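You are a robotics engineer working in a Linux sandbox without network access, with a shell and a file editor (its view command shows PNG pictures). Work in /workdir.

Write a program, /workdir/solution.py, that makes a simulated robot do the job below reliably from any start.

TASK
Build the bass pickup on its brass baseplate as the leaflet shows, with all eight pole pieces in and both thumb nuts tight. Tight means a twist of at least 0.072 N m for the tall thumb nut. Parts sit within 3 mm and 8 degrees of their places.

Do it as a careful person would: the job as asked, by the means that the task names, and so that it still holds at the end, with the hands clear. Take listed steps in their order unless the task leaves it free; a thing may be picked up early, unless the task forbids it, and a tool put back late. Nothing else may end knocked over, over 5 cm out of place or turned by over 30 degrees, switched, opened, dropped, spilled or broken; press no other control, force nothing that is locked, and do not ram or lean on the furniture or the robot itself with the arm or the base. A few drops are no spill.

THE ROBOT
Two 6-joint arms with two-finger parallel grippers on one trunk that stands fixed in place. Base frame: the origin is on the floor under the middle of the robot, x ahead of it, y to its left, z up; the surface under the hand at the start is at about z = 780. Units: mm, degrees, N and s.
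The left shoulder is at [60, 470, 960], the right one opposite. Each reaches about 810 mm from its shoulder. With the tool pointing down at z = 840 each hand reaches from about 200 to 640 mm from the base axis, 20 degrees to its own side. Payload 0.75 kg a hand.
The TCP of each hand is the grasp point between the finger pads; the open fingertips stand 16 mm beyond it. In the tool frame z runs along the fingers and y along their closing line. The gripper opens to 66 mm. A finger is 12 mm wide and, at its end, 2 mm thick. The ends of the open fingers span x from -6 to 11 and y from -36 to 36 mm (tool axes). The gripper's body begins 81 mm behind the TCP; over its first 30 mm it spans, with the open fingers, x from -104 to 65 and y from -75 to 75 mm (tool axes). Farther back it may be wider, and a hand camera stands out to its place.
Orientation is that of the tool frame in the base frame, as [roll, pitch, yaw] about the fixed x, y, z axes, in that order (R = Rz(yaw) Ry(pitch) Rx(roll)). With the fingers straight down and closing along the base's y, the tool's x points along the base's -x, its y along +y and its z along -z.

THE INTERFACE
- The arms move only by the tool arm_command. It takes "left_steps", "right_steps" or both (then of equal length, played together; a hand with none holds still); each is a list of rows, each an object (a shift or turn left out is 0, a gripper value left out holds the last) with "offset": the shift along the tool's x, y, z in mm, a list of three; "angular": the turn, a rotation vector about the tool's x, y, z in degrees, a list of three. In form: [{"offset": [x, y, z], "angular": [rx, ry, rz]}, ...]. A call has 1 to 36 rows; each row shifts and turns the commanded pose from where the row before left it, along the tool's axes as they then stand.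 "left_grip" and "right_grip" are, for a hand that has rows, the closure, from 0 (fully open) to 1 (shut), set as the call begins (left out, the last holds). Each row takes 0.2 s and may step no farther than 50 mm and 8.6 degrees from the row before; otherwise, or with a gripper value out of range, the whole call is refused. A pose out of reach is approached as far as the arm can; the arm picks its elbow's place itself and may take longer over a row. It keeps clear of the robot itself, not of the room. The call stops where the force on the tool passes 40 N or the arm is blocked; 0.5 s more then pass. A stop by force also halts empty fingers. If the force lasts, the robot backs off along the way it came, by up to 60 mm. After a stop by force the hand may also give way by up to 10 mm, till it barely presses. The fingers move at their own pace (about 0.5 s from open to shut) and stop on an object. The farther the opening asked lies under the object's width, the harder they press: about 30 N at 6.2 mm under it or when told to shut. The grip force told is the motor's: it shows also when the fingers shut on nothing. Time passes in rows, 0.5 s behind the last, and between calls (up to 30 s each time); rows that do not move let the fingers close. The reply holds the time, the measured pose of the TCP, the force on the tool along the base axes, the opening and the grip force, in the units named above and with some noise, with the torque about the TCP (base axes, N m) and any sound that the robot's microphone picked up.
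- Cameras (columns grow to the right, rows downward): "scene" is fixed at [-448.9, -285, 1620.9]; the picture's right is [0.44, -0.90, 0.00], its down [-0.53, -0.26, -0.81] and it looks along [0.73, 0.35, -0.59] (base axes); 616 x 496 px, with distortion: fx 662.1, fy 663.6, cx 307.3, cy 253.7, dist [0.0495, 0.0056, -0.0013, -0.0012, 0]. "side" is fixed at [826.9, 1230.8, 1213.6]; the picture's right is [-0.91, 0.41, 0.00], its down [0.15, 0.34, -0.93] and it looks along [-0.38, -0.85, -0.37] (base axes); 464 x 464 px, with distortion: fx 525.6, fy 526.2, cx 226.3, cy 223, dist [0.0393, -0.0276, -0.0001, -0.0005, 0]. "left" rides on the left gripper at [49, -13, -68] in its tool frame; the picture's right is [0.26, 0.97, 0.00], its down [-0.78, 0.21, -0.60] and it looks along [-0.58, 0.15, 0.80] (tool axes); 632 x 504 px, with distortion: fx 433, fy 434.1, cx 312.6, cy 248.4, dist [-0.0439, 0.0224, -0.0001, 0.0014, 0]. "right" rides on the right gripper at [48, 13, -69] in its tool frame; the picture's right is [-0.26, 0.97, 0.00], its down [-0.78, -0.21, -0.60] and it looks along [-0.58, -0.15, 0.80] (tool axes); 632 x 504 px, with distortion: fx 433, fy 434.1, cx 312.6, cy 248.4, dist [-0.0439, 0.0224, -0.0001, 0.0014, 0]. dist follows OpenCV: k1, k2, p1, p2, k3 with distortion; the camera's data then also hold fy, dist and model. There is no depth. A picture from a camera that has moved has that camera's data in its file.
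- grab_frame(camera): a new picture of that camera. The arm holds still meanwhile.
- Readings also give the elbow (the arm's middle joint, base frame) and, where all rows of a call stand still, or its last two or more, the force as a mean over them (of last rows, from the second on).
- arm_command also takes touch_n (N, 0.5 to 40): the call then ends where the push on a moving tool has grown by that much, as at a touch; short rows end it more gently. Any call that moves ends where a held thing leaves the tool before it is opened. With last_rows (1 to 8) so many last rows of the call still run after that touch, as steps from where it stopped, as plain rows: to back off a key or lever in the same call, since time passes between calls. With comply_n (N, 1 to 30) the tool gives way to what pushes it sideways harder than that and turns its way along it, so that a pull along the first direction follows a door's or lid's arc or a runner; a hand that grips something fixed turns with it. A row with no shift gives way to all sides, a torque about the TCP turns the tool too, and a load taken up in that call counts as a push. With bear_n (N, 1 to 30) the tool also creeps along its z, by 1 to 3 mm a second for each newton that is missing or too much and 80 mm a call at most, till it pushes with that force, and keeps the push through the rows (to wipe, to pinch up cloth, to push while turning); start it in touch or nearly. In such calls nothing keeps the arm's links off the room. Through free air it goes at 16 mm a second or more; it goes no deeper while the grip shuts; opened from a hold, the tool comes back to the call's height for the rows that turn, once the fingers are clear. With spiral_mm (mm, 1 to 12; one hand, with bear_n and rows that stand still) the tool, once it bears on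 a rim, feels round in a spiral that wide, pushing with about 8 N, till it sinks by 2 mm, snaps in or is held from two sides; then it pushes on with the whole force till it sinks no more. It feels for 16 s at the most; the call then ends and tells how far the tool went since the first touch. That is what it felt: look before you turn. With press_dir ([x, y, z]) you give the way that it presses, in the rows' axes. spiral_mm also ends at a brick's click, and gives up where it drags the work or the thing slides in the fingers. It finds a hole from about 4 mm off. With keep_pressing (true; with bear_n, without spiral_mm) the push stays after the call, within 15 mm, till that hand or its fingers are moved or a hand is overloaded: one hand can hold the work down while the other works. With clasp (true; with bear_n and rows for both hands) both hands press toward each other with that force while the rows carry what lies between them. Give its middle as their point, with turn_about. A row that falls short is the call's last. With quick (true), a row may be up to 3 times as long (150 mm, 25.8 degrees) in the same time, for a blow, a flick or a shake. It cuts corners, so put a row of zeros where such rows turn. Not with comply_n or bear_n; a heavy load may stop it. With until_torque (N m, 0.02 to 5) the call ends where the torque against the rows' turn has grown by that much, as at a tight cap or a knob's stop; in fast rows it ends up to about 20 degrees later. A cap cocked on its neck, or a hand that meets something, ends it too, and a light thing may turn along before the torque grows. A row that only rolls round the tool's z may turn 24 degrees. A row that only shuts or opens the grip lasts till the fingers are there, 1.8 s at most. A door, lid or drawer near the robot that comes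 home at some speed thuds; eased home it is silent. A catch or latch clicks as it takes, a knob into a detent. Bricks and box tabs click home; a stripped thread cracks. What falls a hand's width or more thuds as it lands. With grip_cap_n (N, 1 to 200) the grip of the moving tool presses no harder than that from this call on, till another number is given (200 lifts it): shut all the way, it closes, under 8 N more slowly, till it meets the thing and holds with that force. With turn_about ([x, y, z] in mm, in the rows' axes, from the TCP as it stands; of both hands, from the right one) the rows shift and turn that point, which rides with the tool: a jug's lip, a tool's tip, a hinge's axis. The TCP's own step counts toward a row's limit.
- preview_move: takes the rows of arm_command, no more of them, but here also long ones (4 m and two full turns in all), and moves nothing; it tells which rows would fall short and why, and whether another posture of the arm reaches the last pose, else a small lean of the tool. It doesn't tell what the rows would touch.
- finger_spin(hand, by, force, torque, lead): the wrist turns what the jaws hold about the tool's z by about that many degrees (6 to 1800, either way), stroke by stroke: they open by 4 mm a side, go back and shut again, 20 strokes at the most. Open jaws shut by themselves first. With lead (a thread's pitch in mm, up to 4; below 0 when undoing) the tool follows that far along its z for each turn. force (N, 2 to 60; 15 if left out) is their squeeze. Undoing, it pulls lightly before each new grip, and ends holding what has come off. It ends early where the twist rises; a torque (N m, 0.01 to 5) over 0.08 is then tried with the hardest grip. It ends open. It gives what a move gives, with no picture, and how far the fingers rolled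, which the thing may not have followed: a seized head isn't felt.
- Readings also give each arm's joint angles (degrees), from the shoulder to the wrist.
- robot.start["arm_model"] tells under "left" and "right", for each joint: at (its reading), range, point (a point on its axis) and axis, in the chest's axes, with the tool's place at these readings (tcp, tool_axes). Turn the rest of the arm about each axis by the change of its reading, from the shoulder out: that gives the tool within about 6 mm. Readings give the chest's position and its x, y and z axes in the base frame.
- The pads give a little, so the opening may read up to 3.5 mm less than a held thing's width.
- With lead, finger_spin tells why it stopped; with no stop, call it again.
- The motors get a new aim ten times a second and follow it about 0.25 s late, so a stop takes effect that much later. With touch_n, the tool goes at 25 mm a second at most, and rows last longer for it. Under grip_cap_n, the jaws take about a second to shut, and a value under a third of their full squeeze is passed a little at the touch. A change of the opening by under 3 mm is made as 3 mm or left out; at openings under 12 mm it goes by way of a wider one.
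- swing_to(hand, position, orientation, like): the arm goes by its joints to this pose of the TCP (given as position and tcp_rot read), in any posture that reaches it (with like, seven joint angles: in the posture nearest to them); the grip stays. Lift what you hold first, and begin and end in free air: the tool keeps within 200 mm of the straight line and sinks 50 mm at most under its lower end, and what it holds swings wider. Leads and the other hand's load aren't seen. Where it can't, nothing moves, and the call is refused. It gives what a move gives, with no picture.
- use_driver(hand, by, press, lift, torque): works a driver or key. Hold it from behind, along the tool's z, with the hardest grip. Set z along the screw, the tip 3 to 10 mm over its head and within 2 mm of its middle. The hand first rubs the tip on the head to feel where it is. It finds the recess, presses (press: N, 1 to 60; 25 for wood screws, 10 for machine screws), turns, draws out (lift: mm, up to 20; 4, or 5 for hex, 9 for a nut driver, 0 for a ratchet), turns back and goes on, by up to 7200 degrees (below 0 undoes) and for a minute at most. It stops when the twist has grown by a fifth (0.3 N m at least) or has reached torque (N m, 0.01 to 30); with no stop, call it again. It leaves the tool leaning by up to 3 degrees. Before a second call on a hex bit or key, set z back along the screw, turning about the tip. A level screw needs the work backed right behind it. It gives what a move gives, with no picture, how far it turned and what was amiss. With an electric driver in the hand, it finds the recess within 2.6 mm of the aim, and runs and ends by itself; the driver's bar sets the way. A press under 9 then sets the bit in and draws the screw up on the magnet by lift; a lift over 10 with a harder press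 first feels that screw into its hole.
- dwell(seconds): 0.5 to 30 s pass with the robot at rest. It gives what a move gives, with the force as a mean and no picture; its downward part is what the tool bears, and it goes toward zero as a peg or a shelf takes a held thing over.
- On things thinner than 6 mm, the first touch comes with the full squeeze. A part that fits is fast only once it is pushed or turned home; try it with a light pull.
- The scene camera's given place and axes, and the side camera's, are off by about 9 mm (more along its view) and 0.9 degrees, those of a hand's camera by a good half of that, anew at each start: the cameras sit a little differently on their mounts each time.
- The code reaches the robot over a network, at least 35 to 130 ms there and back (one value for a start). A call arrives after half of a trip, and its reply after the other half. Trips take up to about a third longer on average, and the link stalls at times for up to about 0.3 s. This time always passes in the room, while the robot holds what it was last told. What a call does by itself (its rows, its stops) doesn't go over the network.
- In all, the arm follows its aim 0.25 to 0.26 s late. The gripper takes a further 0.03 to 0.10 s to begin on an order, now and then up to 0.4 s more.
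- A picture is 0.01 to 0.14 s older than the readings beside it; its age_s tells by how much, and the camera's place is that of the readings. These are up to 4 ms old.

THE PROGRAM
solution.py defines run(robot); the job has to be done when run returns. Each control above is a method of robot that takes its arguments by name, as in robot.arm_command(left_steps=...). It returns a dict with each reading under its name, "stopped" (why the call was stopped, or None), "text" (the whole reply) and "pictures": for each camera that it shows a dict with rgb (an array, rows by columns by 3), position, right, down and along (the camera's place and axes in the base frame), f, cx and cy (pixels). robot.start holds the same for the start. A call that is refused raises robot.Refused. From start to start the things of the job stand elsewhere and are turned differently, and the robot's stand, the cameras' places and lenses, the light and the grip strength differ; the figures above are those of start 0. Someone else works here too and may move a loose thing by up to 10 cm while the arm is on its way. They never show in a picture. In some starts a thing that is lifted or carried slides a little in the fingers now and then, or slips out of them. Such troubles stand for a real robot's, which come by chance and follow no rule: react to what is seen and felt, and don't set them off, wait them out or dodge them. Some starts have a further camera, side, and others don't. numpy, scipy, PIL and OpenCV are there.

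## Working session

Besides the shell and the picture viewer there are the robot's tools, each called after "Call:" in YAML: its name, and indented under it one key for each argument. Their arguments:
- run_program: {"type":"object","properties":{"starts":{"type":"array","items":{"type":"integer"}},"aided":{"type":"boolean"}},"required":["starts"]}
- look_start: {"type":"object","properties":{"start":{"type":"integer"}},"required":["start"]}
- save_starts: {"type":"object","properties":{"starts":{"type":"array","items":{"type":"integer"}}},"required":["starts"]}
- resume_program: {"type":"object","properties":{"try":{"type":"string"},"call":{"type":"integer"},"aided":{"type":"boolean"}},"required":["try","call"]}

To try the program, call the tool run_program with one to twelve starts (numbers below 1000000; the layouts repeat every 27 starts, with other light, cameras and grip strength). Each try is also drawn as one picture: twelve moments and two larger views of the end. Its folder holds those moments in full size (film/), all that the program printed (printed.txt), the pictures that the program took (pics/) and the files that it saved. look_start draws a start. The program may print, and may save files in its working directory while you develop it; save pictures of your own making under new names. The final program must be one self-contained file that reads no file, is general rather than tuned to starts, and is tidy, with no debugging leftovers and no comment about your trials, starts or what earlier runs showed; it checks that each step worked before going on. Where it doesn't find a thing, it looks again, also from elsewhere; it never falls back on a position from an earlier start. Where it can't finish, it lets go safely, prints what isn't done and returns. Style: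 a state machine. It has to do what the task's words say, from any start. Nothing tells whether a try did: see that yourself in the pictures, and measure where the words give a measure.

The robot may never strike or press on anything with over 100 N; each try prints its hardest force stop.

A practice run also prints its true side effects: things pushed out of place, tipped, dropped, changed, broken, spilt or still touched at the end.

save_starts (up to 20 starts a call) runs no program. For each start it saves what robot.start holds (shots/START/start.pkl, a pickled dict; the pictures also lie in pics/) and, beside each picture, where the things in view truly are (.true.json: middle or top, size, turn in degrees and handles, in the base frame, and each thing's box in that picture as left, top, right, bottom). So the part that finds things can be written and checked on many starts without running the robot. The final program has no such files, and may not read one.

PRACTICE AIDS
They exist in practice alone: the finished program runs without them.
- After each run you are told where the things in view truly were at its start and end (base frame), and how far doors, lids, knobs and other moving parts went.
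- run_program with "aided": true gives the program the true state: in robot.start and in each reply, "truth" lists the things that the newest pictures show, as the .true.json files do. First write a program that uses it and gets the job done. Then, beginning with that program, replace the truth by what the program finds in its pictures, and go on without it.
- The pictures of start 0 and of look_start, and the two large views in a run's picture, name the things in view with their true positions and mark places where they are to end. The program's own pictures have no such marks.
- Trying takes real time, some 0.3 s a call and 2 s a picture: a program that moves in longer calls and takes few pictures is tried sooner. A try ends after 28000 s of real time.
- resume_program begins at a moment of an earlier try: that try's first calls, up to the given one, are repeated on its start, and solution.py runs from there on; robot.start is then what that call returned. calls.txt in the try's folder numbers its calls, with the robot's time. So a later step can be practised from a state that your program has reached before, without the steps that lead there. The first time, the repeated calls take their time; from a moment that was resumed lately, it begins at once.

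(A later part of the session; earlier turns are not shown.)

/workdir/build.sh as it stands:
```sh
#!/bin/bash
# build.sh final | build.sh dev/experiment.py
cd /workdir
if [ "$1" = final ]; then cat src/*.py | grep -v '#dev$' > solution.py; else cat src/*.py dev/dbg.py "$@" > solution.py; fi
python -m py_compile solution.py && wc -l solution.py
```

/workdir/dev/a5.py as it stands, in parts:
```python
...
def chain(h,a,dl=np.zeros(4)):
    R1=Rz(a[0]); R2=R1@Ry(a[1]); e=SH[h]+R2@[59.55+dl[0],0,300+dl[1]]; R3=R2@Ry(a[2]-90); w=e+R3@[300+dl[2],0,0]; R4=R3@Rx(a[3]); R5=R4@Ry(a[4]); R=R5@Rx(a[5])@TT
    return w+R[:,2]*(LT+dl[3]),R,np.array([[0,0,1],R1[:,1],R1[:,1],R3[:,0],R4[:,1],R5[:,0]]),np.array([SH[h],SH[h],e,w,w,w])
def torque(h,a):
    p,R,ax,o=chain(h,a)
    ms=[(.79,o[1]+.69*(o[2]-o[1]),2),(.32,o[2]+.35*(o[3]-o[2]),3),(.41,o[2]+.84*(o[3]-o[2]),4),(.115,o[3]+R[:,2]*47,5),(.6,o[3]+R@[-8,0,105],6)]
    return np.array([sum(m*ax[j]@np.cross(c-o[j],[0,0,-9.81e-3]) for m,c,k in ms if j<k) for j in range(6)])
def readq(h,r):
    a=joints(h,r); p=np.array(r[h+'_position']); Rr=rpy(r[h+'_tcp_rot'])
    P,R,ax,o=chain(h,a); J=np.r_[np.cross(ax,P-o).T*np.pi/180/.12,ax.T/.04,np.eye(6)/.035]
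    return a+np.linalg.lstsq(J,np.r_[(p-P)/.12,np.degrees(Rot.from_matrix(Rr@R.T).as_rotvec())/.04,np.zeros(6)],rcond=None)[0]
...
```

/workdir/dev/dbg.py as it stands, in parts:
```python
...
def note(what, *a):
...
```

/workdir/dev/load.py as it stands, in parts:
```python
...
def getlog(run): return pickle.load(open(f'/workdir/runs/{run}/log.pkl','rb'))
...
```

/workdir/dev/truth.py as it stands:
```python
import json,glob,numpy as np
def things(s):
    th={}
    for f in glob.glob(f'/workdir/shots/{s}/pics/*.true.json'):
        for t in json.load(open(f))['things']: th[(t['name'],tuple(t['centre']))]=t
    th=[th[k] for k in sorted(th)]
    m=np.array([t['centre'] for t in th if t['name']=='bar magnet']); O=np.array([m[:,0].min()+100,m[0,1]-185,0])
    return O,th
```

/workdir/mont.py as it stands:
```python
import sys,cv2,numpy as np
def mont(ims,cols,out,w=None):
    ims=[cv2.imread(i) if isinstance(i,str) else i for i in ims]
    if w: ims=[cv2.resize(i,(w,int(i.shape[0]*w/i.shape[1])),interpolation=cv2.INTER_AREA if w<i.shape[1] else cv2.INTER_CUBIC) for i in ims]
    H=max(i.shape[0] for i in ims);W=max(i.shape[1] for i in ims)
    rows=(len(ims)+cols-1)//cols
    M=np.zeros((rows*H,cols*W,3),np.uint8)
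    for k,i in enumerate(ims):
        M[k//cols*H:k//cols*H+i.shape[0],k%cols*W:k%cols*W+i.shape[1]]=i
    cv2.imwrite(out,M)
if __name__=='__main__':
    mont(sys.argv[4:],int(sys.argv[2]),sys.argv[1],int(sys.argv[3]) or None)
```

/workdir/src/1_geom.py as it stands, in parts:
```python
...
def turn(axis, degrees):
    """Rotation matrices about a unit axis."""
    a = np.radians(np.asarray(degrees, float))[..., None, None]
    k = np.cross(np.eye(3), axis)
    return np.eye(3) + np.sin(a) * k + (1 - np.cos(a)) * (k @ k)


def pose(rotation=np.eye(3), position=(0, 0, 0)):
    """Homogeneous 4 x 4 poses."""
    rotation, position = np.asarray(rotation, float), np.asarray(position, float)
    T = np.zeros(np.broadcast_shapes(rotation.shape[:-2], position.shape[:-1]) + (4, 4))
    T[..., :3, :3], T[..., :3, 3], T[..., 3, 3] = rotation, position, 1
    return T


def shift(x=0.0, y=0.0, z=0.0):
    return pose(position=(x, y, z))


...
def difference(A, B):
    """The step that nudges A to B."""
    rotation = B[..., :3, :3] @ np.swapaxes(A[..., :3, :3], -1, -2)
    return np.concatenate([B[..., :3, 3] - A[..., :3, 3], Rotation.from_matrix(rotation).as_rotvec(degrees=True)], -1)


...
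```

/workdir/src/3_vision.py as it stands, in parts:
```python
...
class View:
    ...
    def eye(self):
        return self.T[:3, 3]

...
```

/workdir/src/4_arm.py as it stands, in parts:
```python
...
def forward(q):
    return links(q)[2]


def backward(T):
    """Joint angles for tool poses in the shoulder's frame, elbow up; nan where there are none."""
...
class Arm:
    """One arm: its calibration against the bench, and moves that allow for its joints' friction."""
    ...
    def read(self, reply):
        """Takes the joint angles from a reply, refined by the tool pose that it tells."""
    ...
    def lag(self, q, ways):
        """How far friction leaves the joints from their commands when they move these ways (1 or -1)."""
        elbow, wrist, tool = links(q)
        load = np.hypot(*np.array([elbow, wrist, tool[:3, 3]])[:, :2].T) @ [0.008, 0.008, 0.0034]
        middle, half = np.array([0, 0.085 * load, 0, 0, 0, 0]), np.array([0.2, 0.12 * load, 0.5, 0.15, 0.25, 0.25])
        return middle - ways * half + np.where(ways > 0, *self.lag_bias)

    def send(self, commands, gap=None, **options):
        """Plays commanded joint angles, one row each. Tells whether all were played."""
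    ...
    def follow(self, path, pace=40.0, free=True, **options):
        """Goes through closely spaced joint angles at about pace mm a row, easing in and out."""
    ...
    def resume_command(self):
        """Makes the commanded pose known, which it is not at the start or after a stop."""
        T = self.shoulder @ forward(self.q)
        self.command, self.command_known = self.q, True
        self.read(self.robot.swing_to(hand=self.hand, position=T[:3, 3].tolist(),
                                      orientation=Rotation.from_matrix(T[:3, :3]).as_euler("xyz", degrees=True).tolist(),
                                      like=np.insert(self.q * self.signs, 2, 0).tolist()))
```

```bash
cd /workdir; python - <<'E'
exec(open('dev/load.py').read())
import a5
R=[]
for s in (1,3,9,10,19):
  for hand in('left','right'):
    L=[e for e in getlog(f'006_start{s}') if e[0]=='move' and e[2]==hand]
    q=np.array([e[4] for e in L]); lag=(q-np.array([e[5] for e in L]))[1:]; d=np.diff(q,axis=0); w=np.array([e[6] for e in L])[1:]; T=np.array([a5.torque(hand,a) for a in q[1:]])
    for i in range(len(d)):
        if abs(d[i,2])>.7 and np.sign(d[i,2])==w[i,2]: R.append((s,q[i+1,2],w[i,2],w[i,1],L[i+1][7],d[i,2],lag[i,2],lag[i,4],w[i,4],lag[i,1]/T[i,1]))
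R=np.array(R)
for lo,hi in((20,35),(35,45),(45,60),(60,85),(85,150)):
    for w in(1,-1):
        for slow in (0,1):
            k=(R[:,1]>lo)&(R[:,1]<=hi)&(R[:,2]==w)&((R[:,4]<20)==slow)
            if k.sum(): print(lo,hi,w,'slow' if slow else 'fast',k.sum(),'lag3 %.2f sd %.2f  lag5 %.2f sd %.2f'%(R[k,6].mean(),R[k,6].std(),R[k,7].mean(),R[k,7].std()))
print(R[R[:,0]==9][-14:])
E
```

```text
20 35 -1 fast 5 lag3 1.43 sd 0.78  lag5 -0.31 sd 0.37
20 35 -1 slow 3 lag3 1.88 sd 1.18  lag5 -0.37 sd 0.80
35 45 1 slow 2 lag3 0.81 sd 0.84  lag5 -0.06 sd 0.48
35 45 -1 fast 2 lag3 0.58 sd 0.09  lag5 -0.01 sd 0.10
45 60 1 fast 1 lag3 1.15 sd 0.00  lag5 -0.58 sd 0.00
45 60 1 slow 5 lag3 -0.17 sd 0.35  lag5 0.49 sd 0.19
45 60 -1 fast 7 lag3 0.82 sd 0.34  lag5 -0.00 sd 0.23
45 60 -1 slow 4 lag3 0.91 sd 0.62  lag5 0.03 sd 0.45
60 85 1 fast 19 lag3 0.05 sd 0.25  lag5 0.10 sd 0.27
60 85 1 slow 41 lag3 -0.08 sd 0.32  lag5 0.35 sd 0.31
60 85 -1 fast 27 lag3 0.67 sd 0.39  lag5 0.01 sd 0.30
60 85 -1 slow 27 lag3 0.52 sd 0.34  lag5 0.05 sd 0.28
85 150 1 fast 29 lag3 0.03 sd 0.19  lag5 0.03 sd 0.29
85 150 -1 fast 7 lag3 0.89 sd 0.14  lag5 -0.18 sd 0.18
[[  9.    74.92   1.    -1.    40.    12.5   -0.05  -0.24   1.     0.27]
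 [  9.    48.    -1.     1.    40.   -26.92   0.24   0.19   1.     0.11]
 [  9.    51.93   1.     1.    12.     3.93  -0.71   0.76  -1.     0.09]
 [  9.    52.93   1.    -1.     4.     0.99   0.13   0.3   -1.     0.28]
 [  9.    51.83  -1.    -1.     4.    -0.75   0.48   0.37  -1.     0.28]
 [  9.    53.12   1.     1.     4.     1.02   0.11   0.3   -1.     0.06]
 [  9.    48.1   -1.    -1.    12.    -5.02   1.01  -0.03   1.     0.27]
 [  9.    26.59  -1.     1.    40.   -21.51   1.02   0.     1.     0.04]
 [  9.    36.1    1.     1.    12.     9.51   1.66  -0.54  -1.     0.01]
 [  9.    34.82  -1.     1.     4.    -1.28   1.33  -0.03   1.     0.02]
 [  9.    34.01  -1.     0.     4.    -0.81   0.8    0.39   0.     0.06]
 [  9.    35.41   1.    -1.     4.     1.89  -0.03   0.42  -1.     0.26]
 [  9.    28.72  -1.     1.    12.    -6.69   3.52  -1.48   1.    -0.07]
 [  9.    22.61  -1.     1.    40.    -6.11   2.65  -0.82   1.    -0.03]]
```

```bash
cd /workdir; python - <<'E'
exec(open('dev/load.py').read())
for run in ('007_start19','007_start3'):
    L=[e[2:] for e in getlog(run) if e[0]=='x']; print(run)
    for tag,rows,dq,lag,t in L:
        if tag in('wrist steps 0.1','j2 0') or (tag=='wrist back-forth 2.5' and '3' in run[-1]): print(tag[-9:],rows[-1],'dq',dq,'lag',lag,t)
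E
```

```text
007_start19
steps 0.1 [0.  0.  0.  0.1 0.1 0.1] dq [-0.    0.01  0.    0.   -0.    0.  ] lag [-0.08  0.82  0.33 -0.05  0.05 -0.22] 101.7
steps 0.1 [0.  0.  0.  0.1 0.1 0.1] dq [ 0.   -0.04  0.04  0.1   0.35  0.39] lag [-0.08  0.78  0.37 -0.04  0.29  0.07] 102.6
steps 0.1 [0.  0.  0.  0.1 0.1 0.1] dq [0. 0. 0. 0. 0. 0.] lag [-0.08  0.78  0.37 -0.14  0.19 -0.03] 103.4
steps 0.1 [0.  0.  0.  0.1 0.1 0.1] dq [ 0.01  0.03  0.06  0.29 -0.13 -0.02] lag [-0.06  0.81  0.43  0.05 -0.04 -0.16] 104.2
steps 0.1 [0.  0.  0.  0.1 0.1 0.1] dq [-0.01 -0.02  0.05 -0.   -0.03 -0.  ] lag [-0.07  0.79  0.49 -0.06 -0.17 -0.26] 105.1
steps 0.1 [0.  0.  0.  0.1 0.1 0.1] dq [-0.01  0.01 -0.03  0.03  0.44  0.44] lag [-0.08  0.79  0.46 -0.13  0.17  0.08] 105.9
steps 0.1 [0.  0.  0.  0.1 0.1 0.1] dq [-0.   -0.   -0.01  0.05  0.11 -0.01] lag [-0.08  0.79  0.45 -0.18  0.19 -0.03] 106.7
steps 0.1 [0.  0.  0.  0.1 0.1 0.1] dq [-0.01  0.02 -0.04  0.03  0.01 -0.01] lag [-0.09  0.81  0.4  -0.25  0.1  -0.13] 107.5
steps 0.1 [0.  0.  0.  0.1 0.1 0.1] dq [ 0.03 -0.03  0.06  0.31 -0.01  0.22] lag [-0.06  0.78  0.47 -0.04 -0.02 -0.01] 108.5
steps 0.1 [0.  0.  0.  0.1 0.1 0.1] dq [-0.01 -0.    0.01 -0.    0.   -0.  ] lag [-0.07  0.77  0.47 -0.14 -0.11 -0.11] 109.3
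j2 0 [0.   0.15 0.   0.   0.   0.  ] dq [ 0.    0.03  0.26 -0.01  0.02  0.01] lag [-0.    0.08  0.48  0.01  0.04  0.  ] 143.3
j2 0 [0.   0.15 0.   0.   0.   0.  ] dq [-0.03  0.04  0.15  0.01 -0.2  -0.02] lag [-0.03 -0.03  0.63  0.02 -0.16 -0.01] 144.2
j2 0 [0.   0.15 0.   0.   0.   0.  ] dq [-0.01  0.36  0.06  0.    0.23  0.  ] lag [-0.05  0.18  0.7   0.02  0.07 -0.01] 145.0
j2 0 [0.   0.15 0.   0.   0.   0.  ] dq [ 0.    0.08 -0.01 -0.    0.03  0.  ] lag [-0.04  0.11  0.68  0.02  0.1  -0.01] 145.8
j2 0 [0.   0.15 0.   0.   0.   0.  ] dq [ 0.01  0.08  0.01  0.03 -0.11 -0.  ] lag [-0.04  0.04  0.69  0.05 -0.01 -0.01] 146.6
j2 0 [0.   0.15 0.   0.   0.   0.  ] dq [ 0.01  0.11  0.   -0.03 -0.08  0.01] lag [-0.03  0.    0.69  0.02 -0.1  -0.  ] 147.5
007_start3
forth 2.5 [ 0.    0.    0.   -0.   -0.11  0.15] dq [ 0.03  0.02 -0.   -0.2  -0.29  0.09] lag [-0.06  0.81  0.21 -0.15 -0.38 -0.49] 43.2
forth 2.5 [ 0.    0.    0.   -0.23  0.4  -0.35] dq [-0.02 -0.01  0.03 -0.32  0.47 -0.11] lag [-0.08  0.79  0.24 -0.24 -0.31 -0.26] 44.1
forth 2.5 [ 0.    0.    0.   -0.07 -0.1   0.33] dq [-0.   -0.01 -0.01 -0.02  0.24  0.4 ] lag [-0.08  0.78  0.23 -0.19  0.03 -0.19] 45.1
forth 2.5 [ 0.    0.    0.    0.39 -0.25 -0.21] dq [-0.    0.02 -0.17  0.36 -0.05 -0.25] lag [-0.08  0.81  0.06 -0.22  0.23 -0.23] 46.1
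forth 2.5 [ 0.    0.    0.    0.02  0.5  -0.16] dq [ 0.02  0.01  0.01  0.28  0.36 -0.02] lag [-0.06  0.82  0.08  0.04  0.09 -0.09] 47.2
forth 2.5 [ 0.    0.    0.   -0.08 -0.25  0.02] dq [ 0.02 -0.04 -0.01 -0.43 -0.46  0.06] lag [-0.04  0.78  0.07 -0.32 -0.12 -0.05] 48.1
forth 2.5 [ 0.    0.    0.   -0.1   0.01  0.38] dq [ 0.    0.03 -0.    0.11  0.39  0.44] lag [-0.04  0.81  0.07 -0.1   0.27  0.02] 49.1
forth 2.5 [ 0.    0.    0.    0.21 -0.01  0.12] dq [ 0.01 -0.    0.01 -0.    0.12  0.11] lag [-0.03  0.8   0.07 -0.31  0.4   0.  ] 50.1
steps 0.1 [0.  0.  0.  0.1 0.1 0.1] dq [-0.    0.01  0.    0.   -0.    0.  ] lag [-0.08  0.88  0.35 -0.05  0.11 -0.12] 96.6
steps 0.1 [0.  0.  0.  0.1 0.1 0.1] dq [ 0.   -0.05  0.05  0.11  0.08  0.09] lag [-0.08  0.83  0.4  -0.04  0.09 -0.13] 97.4
steps 0.1 [0.  0.  0.  0.1 0.1 0.1] dq [-0.   -0.01 -0.    0.11  0.12  0.09] lag [-0.08  0.82  0.4  -0.03  0.11 -0.14] 98.3
steps 0.1 [0.  0.  0.  0.1 0.1 0.1] dq [ 0.02  0.    0.01  0.01 -0.    0.01] lag [-0.06  0.82  0.41 -0.12  0.01 -0.24] 99.0
steps 0.1 [0.  0.  0.  0.1 0.1 0.1] dq [0.01 0.01 0.01 0.21 0.02 0.23] lag [-0.05  0.84  0.42 -0.01 -0.07 -0.11] 99.8
steps 0.1 [0.  0.  0.  0.1 0.1 0.1] dq [-0.01 -0.    0.01  0.05  0.   -0.01] lag [-0.06  0.83  0.42 -0.06 -0.16 -0.22] 100.6
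steps 0.1 [0.  0.  0.  0.1 0.1 0.1] dq [-0.01  0.01 -0.01  0.01  0.06  0.04] lag [-0.07  0.84  0.41 -0.14 -0.21 -0.28] 101.3
steps 0.1 [0.  0.  0.  0.1 0.1 0.1] dq [0.01 0.01 0.01 0.23 0.   0.18] lag [-0.06  0.85  0.42 -0.01 -0.3  -0.2 ] 102.1
steps 0.1 [0.  0.  0.  0.1 0.1 0.1] dq [-0.01 -0.04  0.06 -0.01  0.22  0.3 ] lag [-0.07  0.81  0.49 -0.12 -0.19 -0.  ] 102.9
steps 0.1 [0.  0.  0.  0.1 0.1 0.1] dq [-0.    0.   -0.04  0.2   0.14 -0.12] lag [-0.07  0.81  0.44 -0.03 -0.15 -0.22] 103.6
j2 0 [0.   0.15 0.   0.   0.   0.  ] dq [ 0.    0.05  0.22 -0.01  0.03  0.01] lag [-0.01  0.02  0.45  0.    0.15  0.01] 135.2
j2 0 [0.   0.15 0.   0.   0.   0.  ] dq [ 0.    0.12  0.16  0.   -0.26  0.  ] lag [-0.   -0.02  0.61  0.   -0.1   0.01] 136.0
j2 0 [0.   0.15 0.   0.   0.   0.  ] dq [-0.01  0.44  0.05  0.    0.31  0.  ] lag [-0.01  0.27  0.66  0.    0.21  0.01] 136.8
j2 0 [0.   0.15 0.   0.   0.   0.  ] dq [-0.01  0.01  0.01  0.   -0.18 -0.01] lag [-0.02  0.13  0.67  0.    0.03  0.  ] 137.5
j2 0 [0.   0.15 0.   0.   0.   0.  ] dq [-0.01  0.06 -0.04 -0.   -0.13 -0.01] lag [-0.03  0.04  0.63  0.   -0.1  -0.  ] 138.3
j2 0 [0.   0.15 0.   0.   0.   0.  ] dq [ 0.02 -0.    0.22  0.   -0.14  0.01] lag [-0.02 -0.12  0.84  0.   -0.25  0.  ] 139.1
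```

```bash
cd /workdir; cat > dev/x2.py <<'E'
def experiment(robot):
    arm = Arm(robot, "left", np.zeros(3)); arm.resume_command()
    q0 = np.array([-50., 22, 80, 0, 78, 40])
    arm.follow(np.linspace(arm.q, arm.q - [0, 12, 0, 0, 0, 0], 5)); arm.follow(np.linspace(arm.q, q0 - [0, 12, 0, 0, 0, 0], 20)); arm.follow(np.linspace(arm.q, q0, 5))
    def go(tag, rows):
        q, c = arm.q, arm.command
        arm.send(np.array(rows)); note("keep", "x", tag, arm.command, arm.q, arm.reply["left_position"], arm.reply["left_tcp_rot"], arm.reply["time_s"])
    def swing(tag, c):
        q = arm.q; arm.q = c; arm.resume_command(); note("keep", "x", tag, arm.command, arm.q, arm.reply["left_position"], arm.reply["left_tcp_rot"], arm.reply["time_s"])
    swing("sync", q0)
    for j in (5, 4, 3):
        for k in range(22): go(f"j{j+1}", [arm.command + 0.1 * np.eye(6)[j]])
    for k in range(14): swing("swing", arm.command - 0.1 * np.eye(6)[3:].sum(0))
E
./build.sh dev/x2.py
```

```text
1028 solution.py
```

Call:
run_program:
  starts: [19]
  aided: true

```text
start 19: the program ran to its end; ended at 75 s after 85 calls; force stops 0; side effects: none; picture: runs/008_start19/film.png
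truly, at the start (base frame, mm): bar magnet middle [280.0, 215.0, 801.0], turned -90.0 degrees; pickup coil middle [380.0, 215.0, 798.0], turned -90.0 degrees; bar magnet middle [325.0, 215.0, 801.0], turned -90.0 degrees; pickup coil middle [474.0, 226.0, 797.0], turned 122.0 degrees; pole piece middle [372.0, -190.0, 802.0], turned -22.0 degrees; pole piece middle [240.0, -236.0, 785.0], turned 90.0 degrees; pole piece middle [450.0, -260.0, 785.0], turned -173.0 degrees; pole piece middle [282.0, 91.0, 802.0], turned 175.0 degrees; pole piece middle [245.0, -18.0, 790.0], turned 49.0 degrees; pole piece middle [482.0, -10.0, 785.0], turned 94.0 degrees; pole piece middle [448.0, -35.0, 802.0], turned -102.0 degrees; pole piece middle [334.0, 86.0, 802.0], turned -122.0 degrees; pickup cover middle [455.0, -150.0, 804.0], turned 57.0 degrees; tall thumb nut middle [255.0, 81.0, 800.0], turned 21.0 degrees; tall thumb nut middle [223.0, -149.0, 788.0], turned 154.0 degrees; pickup baseplate middle [380.0, 30.0, 800.0], turned -90.0 degrees
truly, at the end (base frame, mm): bar magnet middle [280.0, 215.0, 801.0], turned -90.0 degrees; pickup coil middle [380.0, 215.0, 798.0], turned -90.0 degrees; bar magnet middle [325.0, 215.0, 801.0], turned -90.0 degrees; pickup coil middle [474.0, 226.0, 797.0], turned 122.0 degrees; pole piece middle [372.0, -190.0, 802.0], turned -22.0 degrees; pole piece middle [240.0, -236.0, 785.0], turned 90.0 degrees; pole piece middle [450.0, -260.0, 785.0], turned -173.0 degrees; pole piece middle [282.0, 91.0, 802.0], turned 175.0 degrees; pole piece middle [245.0, -18.0, 790.0], turned 49.0 degrees; pole piece middle [482.0, -10.0, 785.0], turned 94.0 degrees; pole piece middle [448.0, -35.0, 802.0], turned -102.0 degrees; pole piece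 middle [334.0, 86.0, 802.0], turned -122.0 degrees; pickup cover middle [455.0, -150.0, 804.0], turned 57.0 degrees; tall thumb nut middle [255.0, 81.0, 800.0], turned 21.0 degrees; tall thumb nut middle [223.0, -149.0, 788.0], turned 154.0 degrees; pickup baseplate middle [380.0, 30.0, 800.0], turned -90.0 degrees
calls 85 cpu 1 wall 121
```

```bash
cd /workdir; python - <<'E'
exec(open('dev/load.py').read())
L=[e[2:] for e in getlog('008_start19') if e[0]=='x']
from itertools import groupby
q0=L[0][1]
for tag,g in groupby(L,key=lambda e:e[0]):
    g=list(g); print(tag,'dt',np.diff([e[5] for e in g]).mean() if len(g)>1 else '')
    print((np.array([e[2]-q0 for e in g]).T*100).round().astype(int))
E
```

```text
sync dt 
[[ 0]
 [62]
 [25]
 [ 7]
 [26]
 [ 9]]
j6 dt 0.8285714285714285
[[  2   2   1   2   2   2   2   2   1   1   1   2   2   2   1   0   1   1   1   1   1   0]
 [ 62  63  64  64  64  65  63  63  66  66  67  68  68  68  68  68  68  67  67  67  67  69]
 [ 31  31  32  33  33  34  39  39  38  38  38  38  38  41  42  43  42  47  47  47  47  41]
 [  8   8   8   7   7   7   4   4   6   6   8   7   7   7   7   9   9   9   9   9   9   9]
 [  9   8   8   7   7   7   7   7   8   7   9   9   9   3   3   3   3   0   0   0   0   3]
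 [ 10  10   9  36  46  46  46  46  80  80  79 115 115 115 115 149 149 149 189 189 189 189]]
j5 dt 0.8238095238095239
[[  0   0   1   1   3   2   2   3   2  -1   3   3   4   4   5   5   5   2   2   2   2   3]
 [ 69  69  67  67  70  71  71  71  71  69  71  71  71  73  70  71  72  66  67  67  67  69]
 [ 41  41  49  51  50  50  50  51  60  62  48  45  45  41  46  46  47  49  48  48  48  50]
 [  9   9   9   9   6   6   6   6   6   4  -1  -1  -2  -2  -2  -2  -2  10  10  10  13   9]
 [  3   3  -1   0  59  58  58  58  48  49 129 134 134 137 135 134 134 161 167 167 169 229]
 [189 189 189 189 240 240 240 240 240 239 240 250 246 246 247 247 247 249 249 249 248 248]]
j4 dt 0.8285714285714285
[[  3   4   5   8   7   7   8   8   9   8   8   8  12  11  10  11  11  12  12  13  13  13]
 [ 70  69  71  71  73  73  72  72  73  71  70  70  71  73  70  73  73  73  73  76  76  76]
 [ 49  48  44  43  40  40  42  42  41  42  42  42  39  38  38  32  31  32  31  28  28  28]
 [  8   9   7   5  37  37  37  37  38  68  71  71 118 126 126 126 126 160 160 160 160 211]
 [229 229 229 230 226 226 220 220 220 222 220 220 237 239 235 237 237 229 229 229 229 227]
 [248 249 260 261 258 258 258 258 258 260 260 260 258 256 256 256 257 259 259 259 259 260]]
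swing dt 0.8153846153846149
[[ 14  13  11   8   8   4   3   3   2   1   2   0   1   2]
 [ 77  77  76  77  77  78  77  79  80  78  79  79  79  81]
 [ 28  28  40  41  41  42  43  39  38  43  42  41  42  40]
 [210 210 207 205 205 197 197 146 147 137 137 138 127 128]
 [228 227 180 180 180 159 160 159 159 140 140 139 131 129]
 [210 210 209 208 208 157 156 156 160 126 126 110  67  67]]
```

```bash
cd /workdir; python - <<'E'
exec(open('dev/load.py').read())
L=[e[2:] for e in getlog('008_start19') if e[0]=='x']
C=np.array([e[1] for e in L]); Q=np.array([e[2] for e in L]); q0=C[0]
T=forward(C)
print(Rotation.from_matrix(T[[0,22,44,66],:3,:3]).as_rotvec().round(4).tolist())
def aims(T,F,step):
    r=Rotation.from_matrix(T[:,:3,:3]@F).as_rotvec(); R=Rotation.from_rotvec((r/step).round()*step).as_matrix()@F.T
    return backward(pose(R,T[:,:3,3]))
out=[]
for name,F in [(f'z{a}',turn(Z,a)) for a in(0,90,180,-90)]+[(f'x180z{a}',turn(X,180)@turn(Z,a)) for a in(0,90,180,-90)]+[(f'y{b}x{a}',turn(Y,b)@turn(X,a)) for b in(90,-90) for a in(0,90,180,-90)]:
    for step in (0.01,np.radians(.5),np.radians(1)):
        A=aims(T,F,step); d=np.diff(Q-A,axis=0)[:,3:]; out.append((np.sqrt((d**2).mean()),name,step))
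print(sorted(out)[:4], np.sqrt((np.diff(Q-C,axis=0)[:,3:]**2).mean()))
A=aims(T,np.eye(3),.01)
for j,sl in((5,slice(1,30)),(4,slice(23,45)),(3,slice(45,67))):
    print(((A-q0)[sl,j]*100).round().astype(int)); print(((Q-q0)[sl,j]*100).round().astype(int))
E
```

```text
[[2.2214, 2.2214, -0.0], [2.2637, 2.1784, -0.0], [-2.2361, -2.1518, -0.0041], [-2.2453, -2.145, -0.0625]]
[(np.float64(0.1835636365336896), 'z180', np.float64(0.008726646259971648)), (np.float64(0.18919149611784658), 'z-90', np.float64(0.008726646259971648)), (np.float64(0.18928914833692664), 'x180z90', np.float64(0.008726646259971648)), (np.float64(0.19033131042066237), 'y-90x90', np.float64(0.008726646259971648))] 0.12496632305261336
[ -1  27  27  51  51  51  51  79 103 103 103 103 130 154 154 154 154 182 206 206 206 206 207 207 235 235 235 235 211]
[ 10  10   9  36  46  46  46  46  80  80  79 115 115 115 115 149 149 149 189 189 189 189 189 189 189 189 240 240 240]
[  8   4  56  52  48  44  97  93  89  86  82 133 129 125 178 174 171 167 163 214 210 206]
[  3   3  -1   0  59  58  58  58  48  49 129 134 134 137 135 134 134 161 167 167 169 229]
[ 23  23  23  23  60  60  61  98  98  98  98 135 135 135 136 172 173 173 173 210 210 213]
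[  8   9   7   5  37  37  37  37  38  68  71  71 118 126 126 126 126 160 160 160 160 211]
```

```bash
cd /workdir; cat > dev/a13.py <<'E'
exec(open('dev/load.py').read())
L=[e[2:] for e in getlog('008_start19') if e[0]=='x'][:67]
C=np.array([e[1] for e in L]); Q=np.array([e[2] for e in L]); q0=C[0]
T=forward(C); rng=np.random.default_rng(0); N=400
off=Rotation.from_rotvec(np.vstack([np.zeros(3),rng.uniform(-.3,.3,(N-1,3))]),degrees=True).as_matrix()
def quant(R,kind,step):
    r=Rotation.from_matrix(R.reshape(-1,3,3)); rd=lambda x:(x/step).round()*step
    if kind=='rotvec': r=Rotation.from_rotvec(rd(r.as_rotvec()))
    elif kind=='quat': r=Rotation.from_quat(rd(r.as_quat()))
    elif kind=='euler': r=Rotation.from_euler('xyz',rd(r.as_euler('xyz')))
    return r.as_matrix().reshape(R.shape)
def play(A):
    out=np.zeros_like(A); q=np.tile(Q[0],(len(A),1))
    for i in range(A.shape[1]):
        q=np.clip(q,A[:,i]-.12,A[:,i]+.12); out[:,i]=q
    return out
res=[]
import warnings; warnings.simplefilter('ignore')
for name,F in [(f'z{a}',turn(Z,a)) for a in(0,90,180,-90)]+[(f'x180z{a}',turn(X,180)@turn(Z,a)) for a in(0,90)]+[(f'y{b}x{a}',turn(Y,b)@turn(X,a)) for b in(90,-90) for a in(0,90,180,-90)]:
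    for kind,step in (('rotvec',.01),('quat',.005),('quat',.01),('euler',.01),('euler',np.radians(.5)),('euler',np.radians(.35))):
        R=quant(T[None,:,:3,:3]@off[:,None]@F,kind,step)@F.T
        A=backward(pose(R,T[:,:3,3])); P=play(A); d=np.diff(P-Q,axis=1)[...,3:]; e=np.sqrt((d**2).mean((1,2))); res.append((e.min().round(3),e.argmin(),name,kind,round(step,4)))
for r in sorted(res)[:6]: print(r)
print(np.sqrt((np.diff(play(C[None])-Q,axis=1)[...,3:]**2).mean()))
E
timeout 550 python dev/a13.py
```

```text
(np.float64(0.106), np.int64(98), 'y-90x180', 'euler', np.float64(0.0061))
(np.float64(0.108), np.int64(98), 'y-90x90', 'euler', np.float64(0.0061))
(np.float64(0.109), np.int64(222), 'y-90x-90', 'euler', np.float64(0.0061))
(np.float64(0.11), np.int64(267), 'y-90x0', 'euler', np.float64(0.0061))
(np.float64(0.11), np.int64(387), 'y90x180', 'euler', np.float64(0.0061))
(np.float64(0.111), np.int64(117), 'y90x90', 'euler', np.float64(0.0061))
0.11403216645247176
```

```bash
cd /workdir; cat > dev/a14.py <<'E'
import sys; sys.path.insert(0,'dev')
from a5 import *
np.set_printoptions(suppress=True,linewidth=220,precision=2)
for s in (0,9):
    L=pickle.load(open(f'runs/005_start{s}/log.pkl','rb')); h=L[0][2]; D=[];W=[]
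    for e in L:
        if e[0]=='move' and e[1]==h and e[2] in('step','dwell'):
            r=e[5]; q=readq(h,r); c=ik(h,e[3],e[4]); p,R,ax,o=chain(h,q)
            F=np.array(r[h+'_wrist_force']); M=np.array(r[h+'_wrist_torque'])
            W.append((np.cross(ax,(p-o)/1000)@F+ax@M)); D.append(q-c)
    D=np.array(D);W=np.array(W)
    for j in range(6):
        k=np.polyfit(D[:,j],W[:,j],1); print(s,j+1,'Nm/deg %.2f off %.2f'%tuple(k),'res Nm %.3f'%(W[:,j]-np.polyval(k,D[:,j])).std(),'sd lag %.2f'%D[:,j].std(), 'dwell sd %.3f'%W[:4,j].std())
    if s==9:
        for j in (1,2,4): print(D[:22,j]); print(W[:22,j])
print(r.keys())
E
python dev/a14.py
```

```text
0 1 Nm/deg 0.38 off -0.00 res Nm 0.185 sd lag 0.15 dwell sd 0.123
0 2 Nm/deg 1.02 off -0.10 res Nm 0.686 sd lag 0.41 dwell sd 0.252
0 3 Nm/deg 2.97 off 0.29 res Nm 0.998 sd lag 0.34 dwell sd 0.308
0 4 Nm/deg 0.16 off -0.08 res Nm 0.050 sd lag 0.10 dwell sd 0.022
0 5 Nm/deg -1.44 off 0.33 res Nm 0.677 sd lag 0.17 dwell sd 0.117
0 6 Nm/deg -0.07 off -0.02 res Nm 0.031 sd lag 0.19 dwell sd 0.025
9 1 Nm/deg 0.61 off 0.12 res Nm 0.311 sd lag 0.15 dwell sd 0.445
9 2 Nm/deg -0.44 off 0.38 res Nm 1.485 sd lag 0.76 dwell sd 0.392
9 3 Nm/deg 3.84 off 3.34 res Nm 1.977 sd lag 0.57 dwell sd 0.295
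9 4 Nm/deg 0.26 off -0.04 res Nm 0.093 sd lag 0.08 dwell sd 0.127
9 5 Nm/deg -5.25 off 3.60 res Nm 1.870 sd lag 0.24 dwell sd 0.095
9 6 Nm/deg -0.09 off -0.02 res Nm 0.021 sd lag 0.14 dwell sd 0.006
[-0.3  -0.3  -0.25 -0.23 -0.41 -0.55 -0.17 -0.04  0.65  1.26  1.86  2.34  2.31  2.22  2.38  2.31  1.17  0.02  0.02  0.03  0.03  0.1 ]
[-2.15 -1.81 -1.65 -1.06  1.73  1.94  2.    2.06 -1.87 -1.21 -0.24 -1.44 -0.85 -0.98 -1.18 -0.83  2.37  2.33  1.66  0.57  0.23  1.76]
[-0.33 -0.24 -0.24 -0.17  0.6   0.78  0.11 -0.23 -1.1  -0.93 -1.4  -1.63 -1.73 -1.6  -1.8  -1.63 -0.15  0.15 -0.24 -0.25 -0.23 -0.48]
[-1.51 -1.27 -1.07 -0.71  4.24  4.39  4.36  4.39 -2.88 -3.37 -3.58 -4.64 -4.42 -4.53 -4.77 -4.38  2.34  4.2   4.07  1.9   1.79  4.19]
[ 0.36  0.32  0.33  0.24 -0.01 -0.06  0.35  0.43  0.73  0.6   0.81  0.84  0.98  0.98  0.92  0.87  0.39  0.23  0.44  0.42  0.42  0.55]
[-0.38 -0.3  -0.19 -0.13  3.26  3.34  3.4   3.46 -1.95 -2.75 -3.42 -3.86 -3.87 -3.83 -3.94 -3.69  1.06  2.93  3.11  1.57  1.62  3.2 ]
dict_keys(['stopped', 'time_s', 'left_position', 'left_tcp_rot', 'left_wrist_force', 'left_wrist_torque', 'left_finger_gap', 'left_grip_force', 'left_joint angles', 'left_elbow', 'right_position', 'right_tcp_rot', 'right_wrist_force', 'right_wrist_torque', 'right_finger_gap', 'right_grip_force', 'right_joint angles', 'right_elbow', "right joints allow a turn about the tool's z of", 'chest position', 'chest axes', 'pictures'])
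```

```bash
cd /workdir; cat > dev/a13.py <<'E'
exec(open('dev/load.py').read())
L=[e[2:] for e in getlog('008_start19') if e[0]=='x'][:67]
C=np.array([e[1] for e in L]); Q=np.array([e[2] for e in L]); q0=C[0]
P=np.array([e[3] for e in L]); E=np.array([e[4] for e in L])
T=shift(60,470,960)@forward(C)
for i in list(range(0,12))+list(range(22,67)):
    Rm=Rotation.from_euler('xyz',E[i],degrees=True).as_matrix()
    d=difference(T[i],pose(Rm,P[i])); A=turn(Z,-50)
    print(i,T[i,:3,3].round(1),'rad/tan/z',(d[:3]@A).round(1),'rot',(d[3:]@A).round(2),((Q[i]-C[i])*100).round().astype(int))
E
python dev/a13.py
```

```text
0 [356.4 116.8 953.8] rad/tan/z [-2.   0.3 -6.3] rot [ 0.04  1.14 -0.09] [ 0 62 25  7 26  9]
1 [356.4 116.8 953.8] rad/tan/z [-1.8  0.4 -6.6] rot [0.06 1.   0.  ] [ 2 62 31  8  9  0]
2 [356.4 116.8 953.8] rad/tan/z [-1.8  0.4 -6.7] rot [0.06 1.   0.1 ] [  2  63  31   8   8 -10]
3 [356.4 116.8 953.8] rad/tan/z [-1.9  0.3 -6.9] rot [0.06 1.   0.2 ] [  1  64  32   8   8 -21]
4 [356.4 116.8 953.8] rad/tan/z [-2.   0.4 -7. ] rot [0.06 1.   0.1 ] [ 2 64 33  7  7 -4]
5 [356.4 116.8 953.8] rad/tan/z [-2.   0.4 -7. ] rot [0.06 1.   0.1 ] [ 2 64 33  7  7 -4]
6 [356.4 116.8 953.8] rad/tan/z [-2.   0.4 -7.1] rot [0.06 1.   0.2 ] [  2  65  34   7   7 -14]
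7 [356.4 116.8 953.8] rad/tan/z [-2.1  0.3 -7.1] rot [-0.01  1.06  0.3 ] [  2  63  39   4   7 -24]
8 [356.4 116.8 953.8] rad/tan/z [-2.1  0.3 -7.1] rot [-0.01  1.06  0.4 ] [  2  63  39   4   7 -34]
9 [356.4 116.8 953.8] rad/tan/z [-2.2  0.3 -7.2] rot [-0.01  1.06  0.1 ] [  1  66  38   6   8 -10]
10 [356.4 116.8 953.8] rad/tan/z [-2.2  0.3 -7.3] rot [-0.01  1.06  0.2 ] [  1  66  38   6   7 -20]
11 [356.4 116.8 953.8] rad/tan/z [-2.2  0.3 -7.3] rot [0.06 1.14 0.31] [  1  67  38   8   9 -31]
22 [356.4 116.8 953.8] rad/tan/z [-2.2  0.3 -7.6] rot [0.08 1.14 0.31] [  0  69  41   9   3 -31]
23 [356.1 117.1 953.8] rad/tan/z [-1.8  0.3 -7.6] rot [0.08 1.04 0.31] [  0  69  41   9  -7 -31]
24 [355.9 117.4 953.8] rad/tan/z [-1.5  0.3 -7.6] rot [0.08 0.94 0.31] [  0  69  41   9 -17 -31]
25 [355.7 117.6 953.8] rad/tan/z [-1.3  0.4 -7.9] rot [0.08 0.84 0.31] [  1  67  49   9 -31 -31]
26 [355.5 117.9 953.8] rad/tan/z [-1.1  0.4 -8. ] rot [0.08 0.74 0.31] [  1  67  51   9 -40 -31]
27 [355.2 118.2 953.8] rad/tan/z [-2.8  0.5 -8.2] rot [-0.01  1.27 -0.19] [ 3 70 50  6  9 20]
28 [355.  118.4 953.8] rad/tan/z [-2.4  0.4 -8.2] rot [-0.01  1.17 -0.19] [ 2 71 50  6 -2 20]
29 [354.8 118.7 953.8] rad/tan/z [-2.   0.4 -8.2] rot [-0.01  1.07 -0.19] [  2  71  50   6 -12  20]
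30 [354.6 119.  953.8] rad/tan/z [-1.7  0.5 -8.3] rot [-0.01  0.97 -0.19] [  3  71  51   6 -22  20]
31 [354.3 119.2 953.8] rad/tan/z [-1.5  0.4 -8.7] rot [-0.01  0.87 -0.19] [  2  71  60   6 -42  20]
32 [354.1 119.5 953.8] rad/tan/z [-1.3  0.  -8.7] rot [-0.01  0.77 -0.19] [ -1  69  62   4 -51  19]
33 [353.9 119.8 953.8] rad/tan/z [-3.   0.3 -8. ] rot [-0.05  1.38 -0.17] [ 3 71 48 -1 19 20]
34 [353.7 120.  953.8] rad/tan/z [-2.6  0.3 -7.9] rot [-0.05  1.28 -0.27] [ 3 71 45 -1 14 30]
35 [353.4 120.3 953.8] rad/tan/z [-2.3  0.3 -7.9] rot [-0.05  1.18 -0.17] [ 4 71 45 -2  4 26]
36 [353.2 120.6 953.8] rad/tan/z [-1.9  0.3 -7.9] rot [-0.05  1.08 -0.17] [ 4 73 41 -2 -3 26]
37 [353.  120.8 953.8] rad/tan/z [-1.6  0.3 -7.9] rot [-0.05  0.98 -0.17] [  5  70  46  -2 -15  27]
38 [352.8 121.1 953.9] rad/tan/z [-1.3  0.3 -8.1] rot [-0.05  0.88 -0.17] [  5  71  46  -2 -26  27]
39 [352.5 121.4 953.9] rad/tan/z [-1.   0.4 -8.2] rot [-0.05  0.78 -0.17] [  5  72  47  -2 -36  27]
40 [352.3 121.6 953.9] rad/tan/z [-1.7  0.5 -7.7] rot [ 0.08  0.96 -0.27] [  2  66  49  10 -19  29]
41 [352.1 121.9 953.9] rad/tan/z [-1.5  0.5 -7.7] rot [ 0.08  0.86 -0.27] [  2  67  48  10 -23  29]
42 [351.9 122.2 953.9] rad/tan/z [-1.2  0.5 -7.7] rot [ 0.08  0.76 -0.27] [  2  67  48  10 -33  29]
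43 [351.6 122.4 953.9] rad/tan/z [-0.9  0.6 -7.7] rot [ 0.15  0.74 -0.27] [  2  67  48  13 -41  28]
44 [351.4 122.7 953.9] rad/tan/z [-2.8  0.6 -7.9] rot [ 0.05  1.27 -0.25] [ 3 69 50  9  9 28]
45 [351.7 122.9 953.9] rad/tan/z [-2.7  0.2 -7.9] rot [-0.05  1.27 -0.23] [ 3 70 49 -2  9 28]
46 [351.9 123.1 953.9] rad/tan/z [-2.6 -0.1 -7.8] rot [-0.15  1.27 -0.2 ] [  4  69  48 -11   9  29]
47 [352.2 123.4 953.9] rad/tan/z [-2.6 -0.3 -7.8] rot [-0.31  1.2  -0.28] [  5  71  44 -23   9  40]
48 [352.5 123.6 953.9] rad/tan/z [-2.5 -0.6 -7.7] rot [-0.41  1.2  -0.26] [  8  71  43 -35  10  41]
49 [352.7 123.8 953.9] rad/tan/z [-2.2  0.1 -7.8] rot [-0.15  1.14 -0.25] [  7  73  40 -13   6  38]
50 [353.  124.  953.9] rad/tan/z [-2.2 -0.3 -7.8] rot [-0.25  1.14 -0.23] [  7  73  40 -23   6  38]
51 [353.3 124.2 953.9] rad/tan/z [-2.1 -0.5 -7.8] rot [-0.35  1.14 -0.21] [  8  72  42 -33   0  38]
52 [353.5 124.5 953.9] rad/tan/z [-2.1 -0.9 -7.8] rot [-0.44  1.14 -0.19] [  8  72  42 -43   0  38]
53 [353.8 124.7 953.9] rad/tan/z [-2.  -1.2 -7.8] rot [-0.54  1.14 -0.16] [  9  73  41 -52   0  38]
54 [354.1 124.9 954. ] rad/tan/z [-2.1 -0.5 -7.7] rot [-0.36  1.16 -0.25] [  8  71  42 -32   2  40]
55 [354.3 125.1 954. ] rad/tan/z [-2.1 -0.7 -7.7] rot [-0.38  1.09 -0.23] [  8  70  42 -39   0  40]
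56 [354.6 125.3 954. ] rad/tan/z [-2.1 -1.1 -7.7] rot [-0.48  1.09 -0.21] [  8  70  42 -49   0  40]
57 [354.9 125.6 954. ] rad/tan/z [-2.5  0.6 -7.6] rot [-0.16  1.25 -0.19] [ 12  71  39 -12  17  38]
58 [355.1 125.8 954. ] rad/tan/z [-2.4  0.3 -7.6] rot [-0.19  1.32 -0.17] [ 11  73  38 -14  19  36]
59 [355.4 126.  954. ] rad/tan/z [-2.4 -0.  -7.5] rot [-0.28  1.18 -0.16] [ 10  70  38 -24  15  36]
60 [355.6 126.2 954. ] rad/tan/z [-2.3 -0.4 -7.4] rot [-0.38  1.18 -0.13] [ 11  73  32 -34  17  36]
61 [355.9 126.4 954. ] rad/tan/z [-2.2 -0.6 -7.4] rot [-0.47  1.18 -0.11] [ 11  73  31 -44  17  37]
62 [356.2 126.7 954. ] rad/tan/z [-2.   0.2 -7.4] rot [-0.21  1.13 -0.2 ] [ 12  73  32 -20   9  39]
63 [356.4 126.9 954. ] rad/tan/z [-1.9 -0.  -7.4] rot [-0.31  1.13 -0.18] [ 12  73  31 -30   9  39]
64 [356.7 127.1 954. ] rad/tan/z [-1.8 -0.3 -7.4] rot [-0.41  1.13 -0.16] [ 13  76  28 -40   9  39]
65 [357.  127.3 954.1] rad/tan/z [-1.8 -0.6 -7.5] rot [-0.51  1.13 -0.14] [ 13  76  28 -50   9  39]
66 [357.2 127.5 954.1] rad/tan/z [-1.8  0.8 -7.5] rot [-0.11  1.08 -0.24] [13 76 28 -9  7 40]
```

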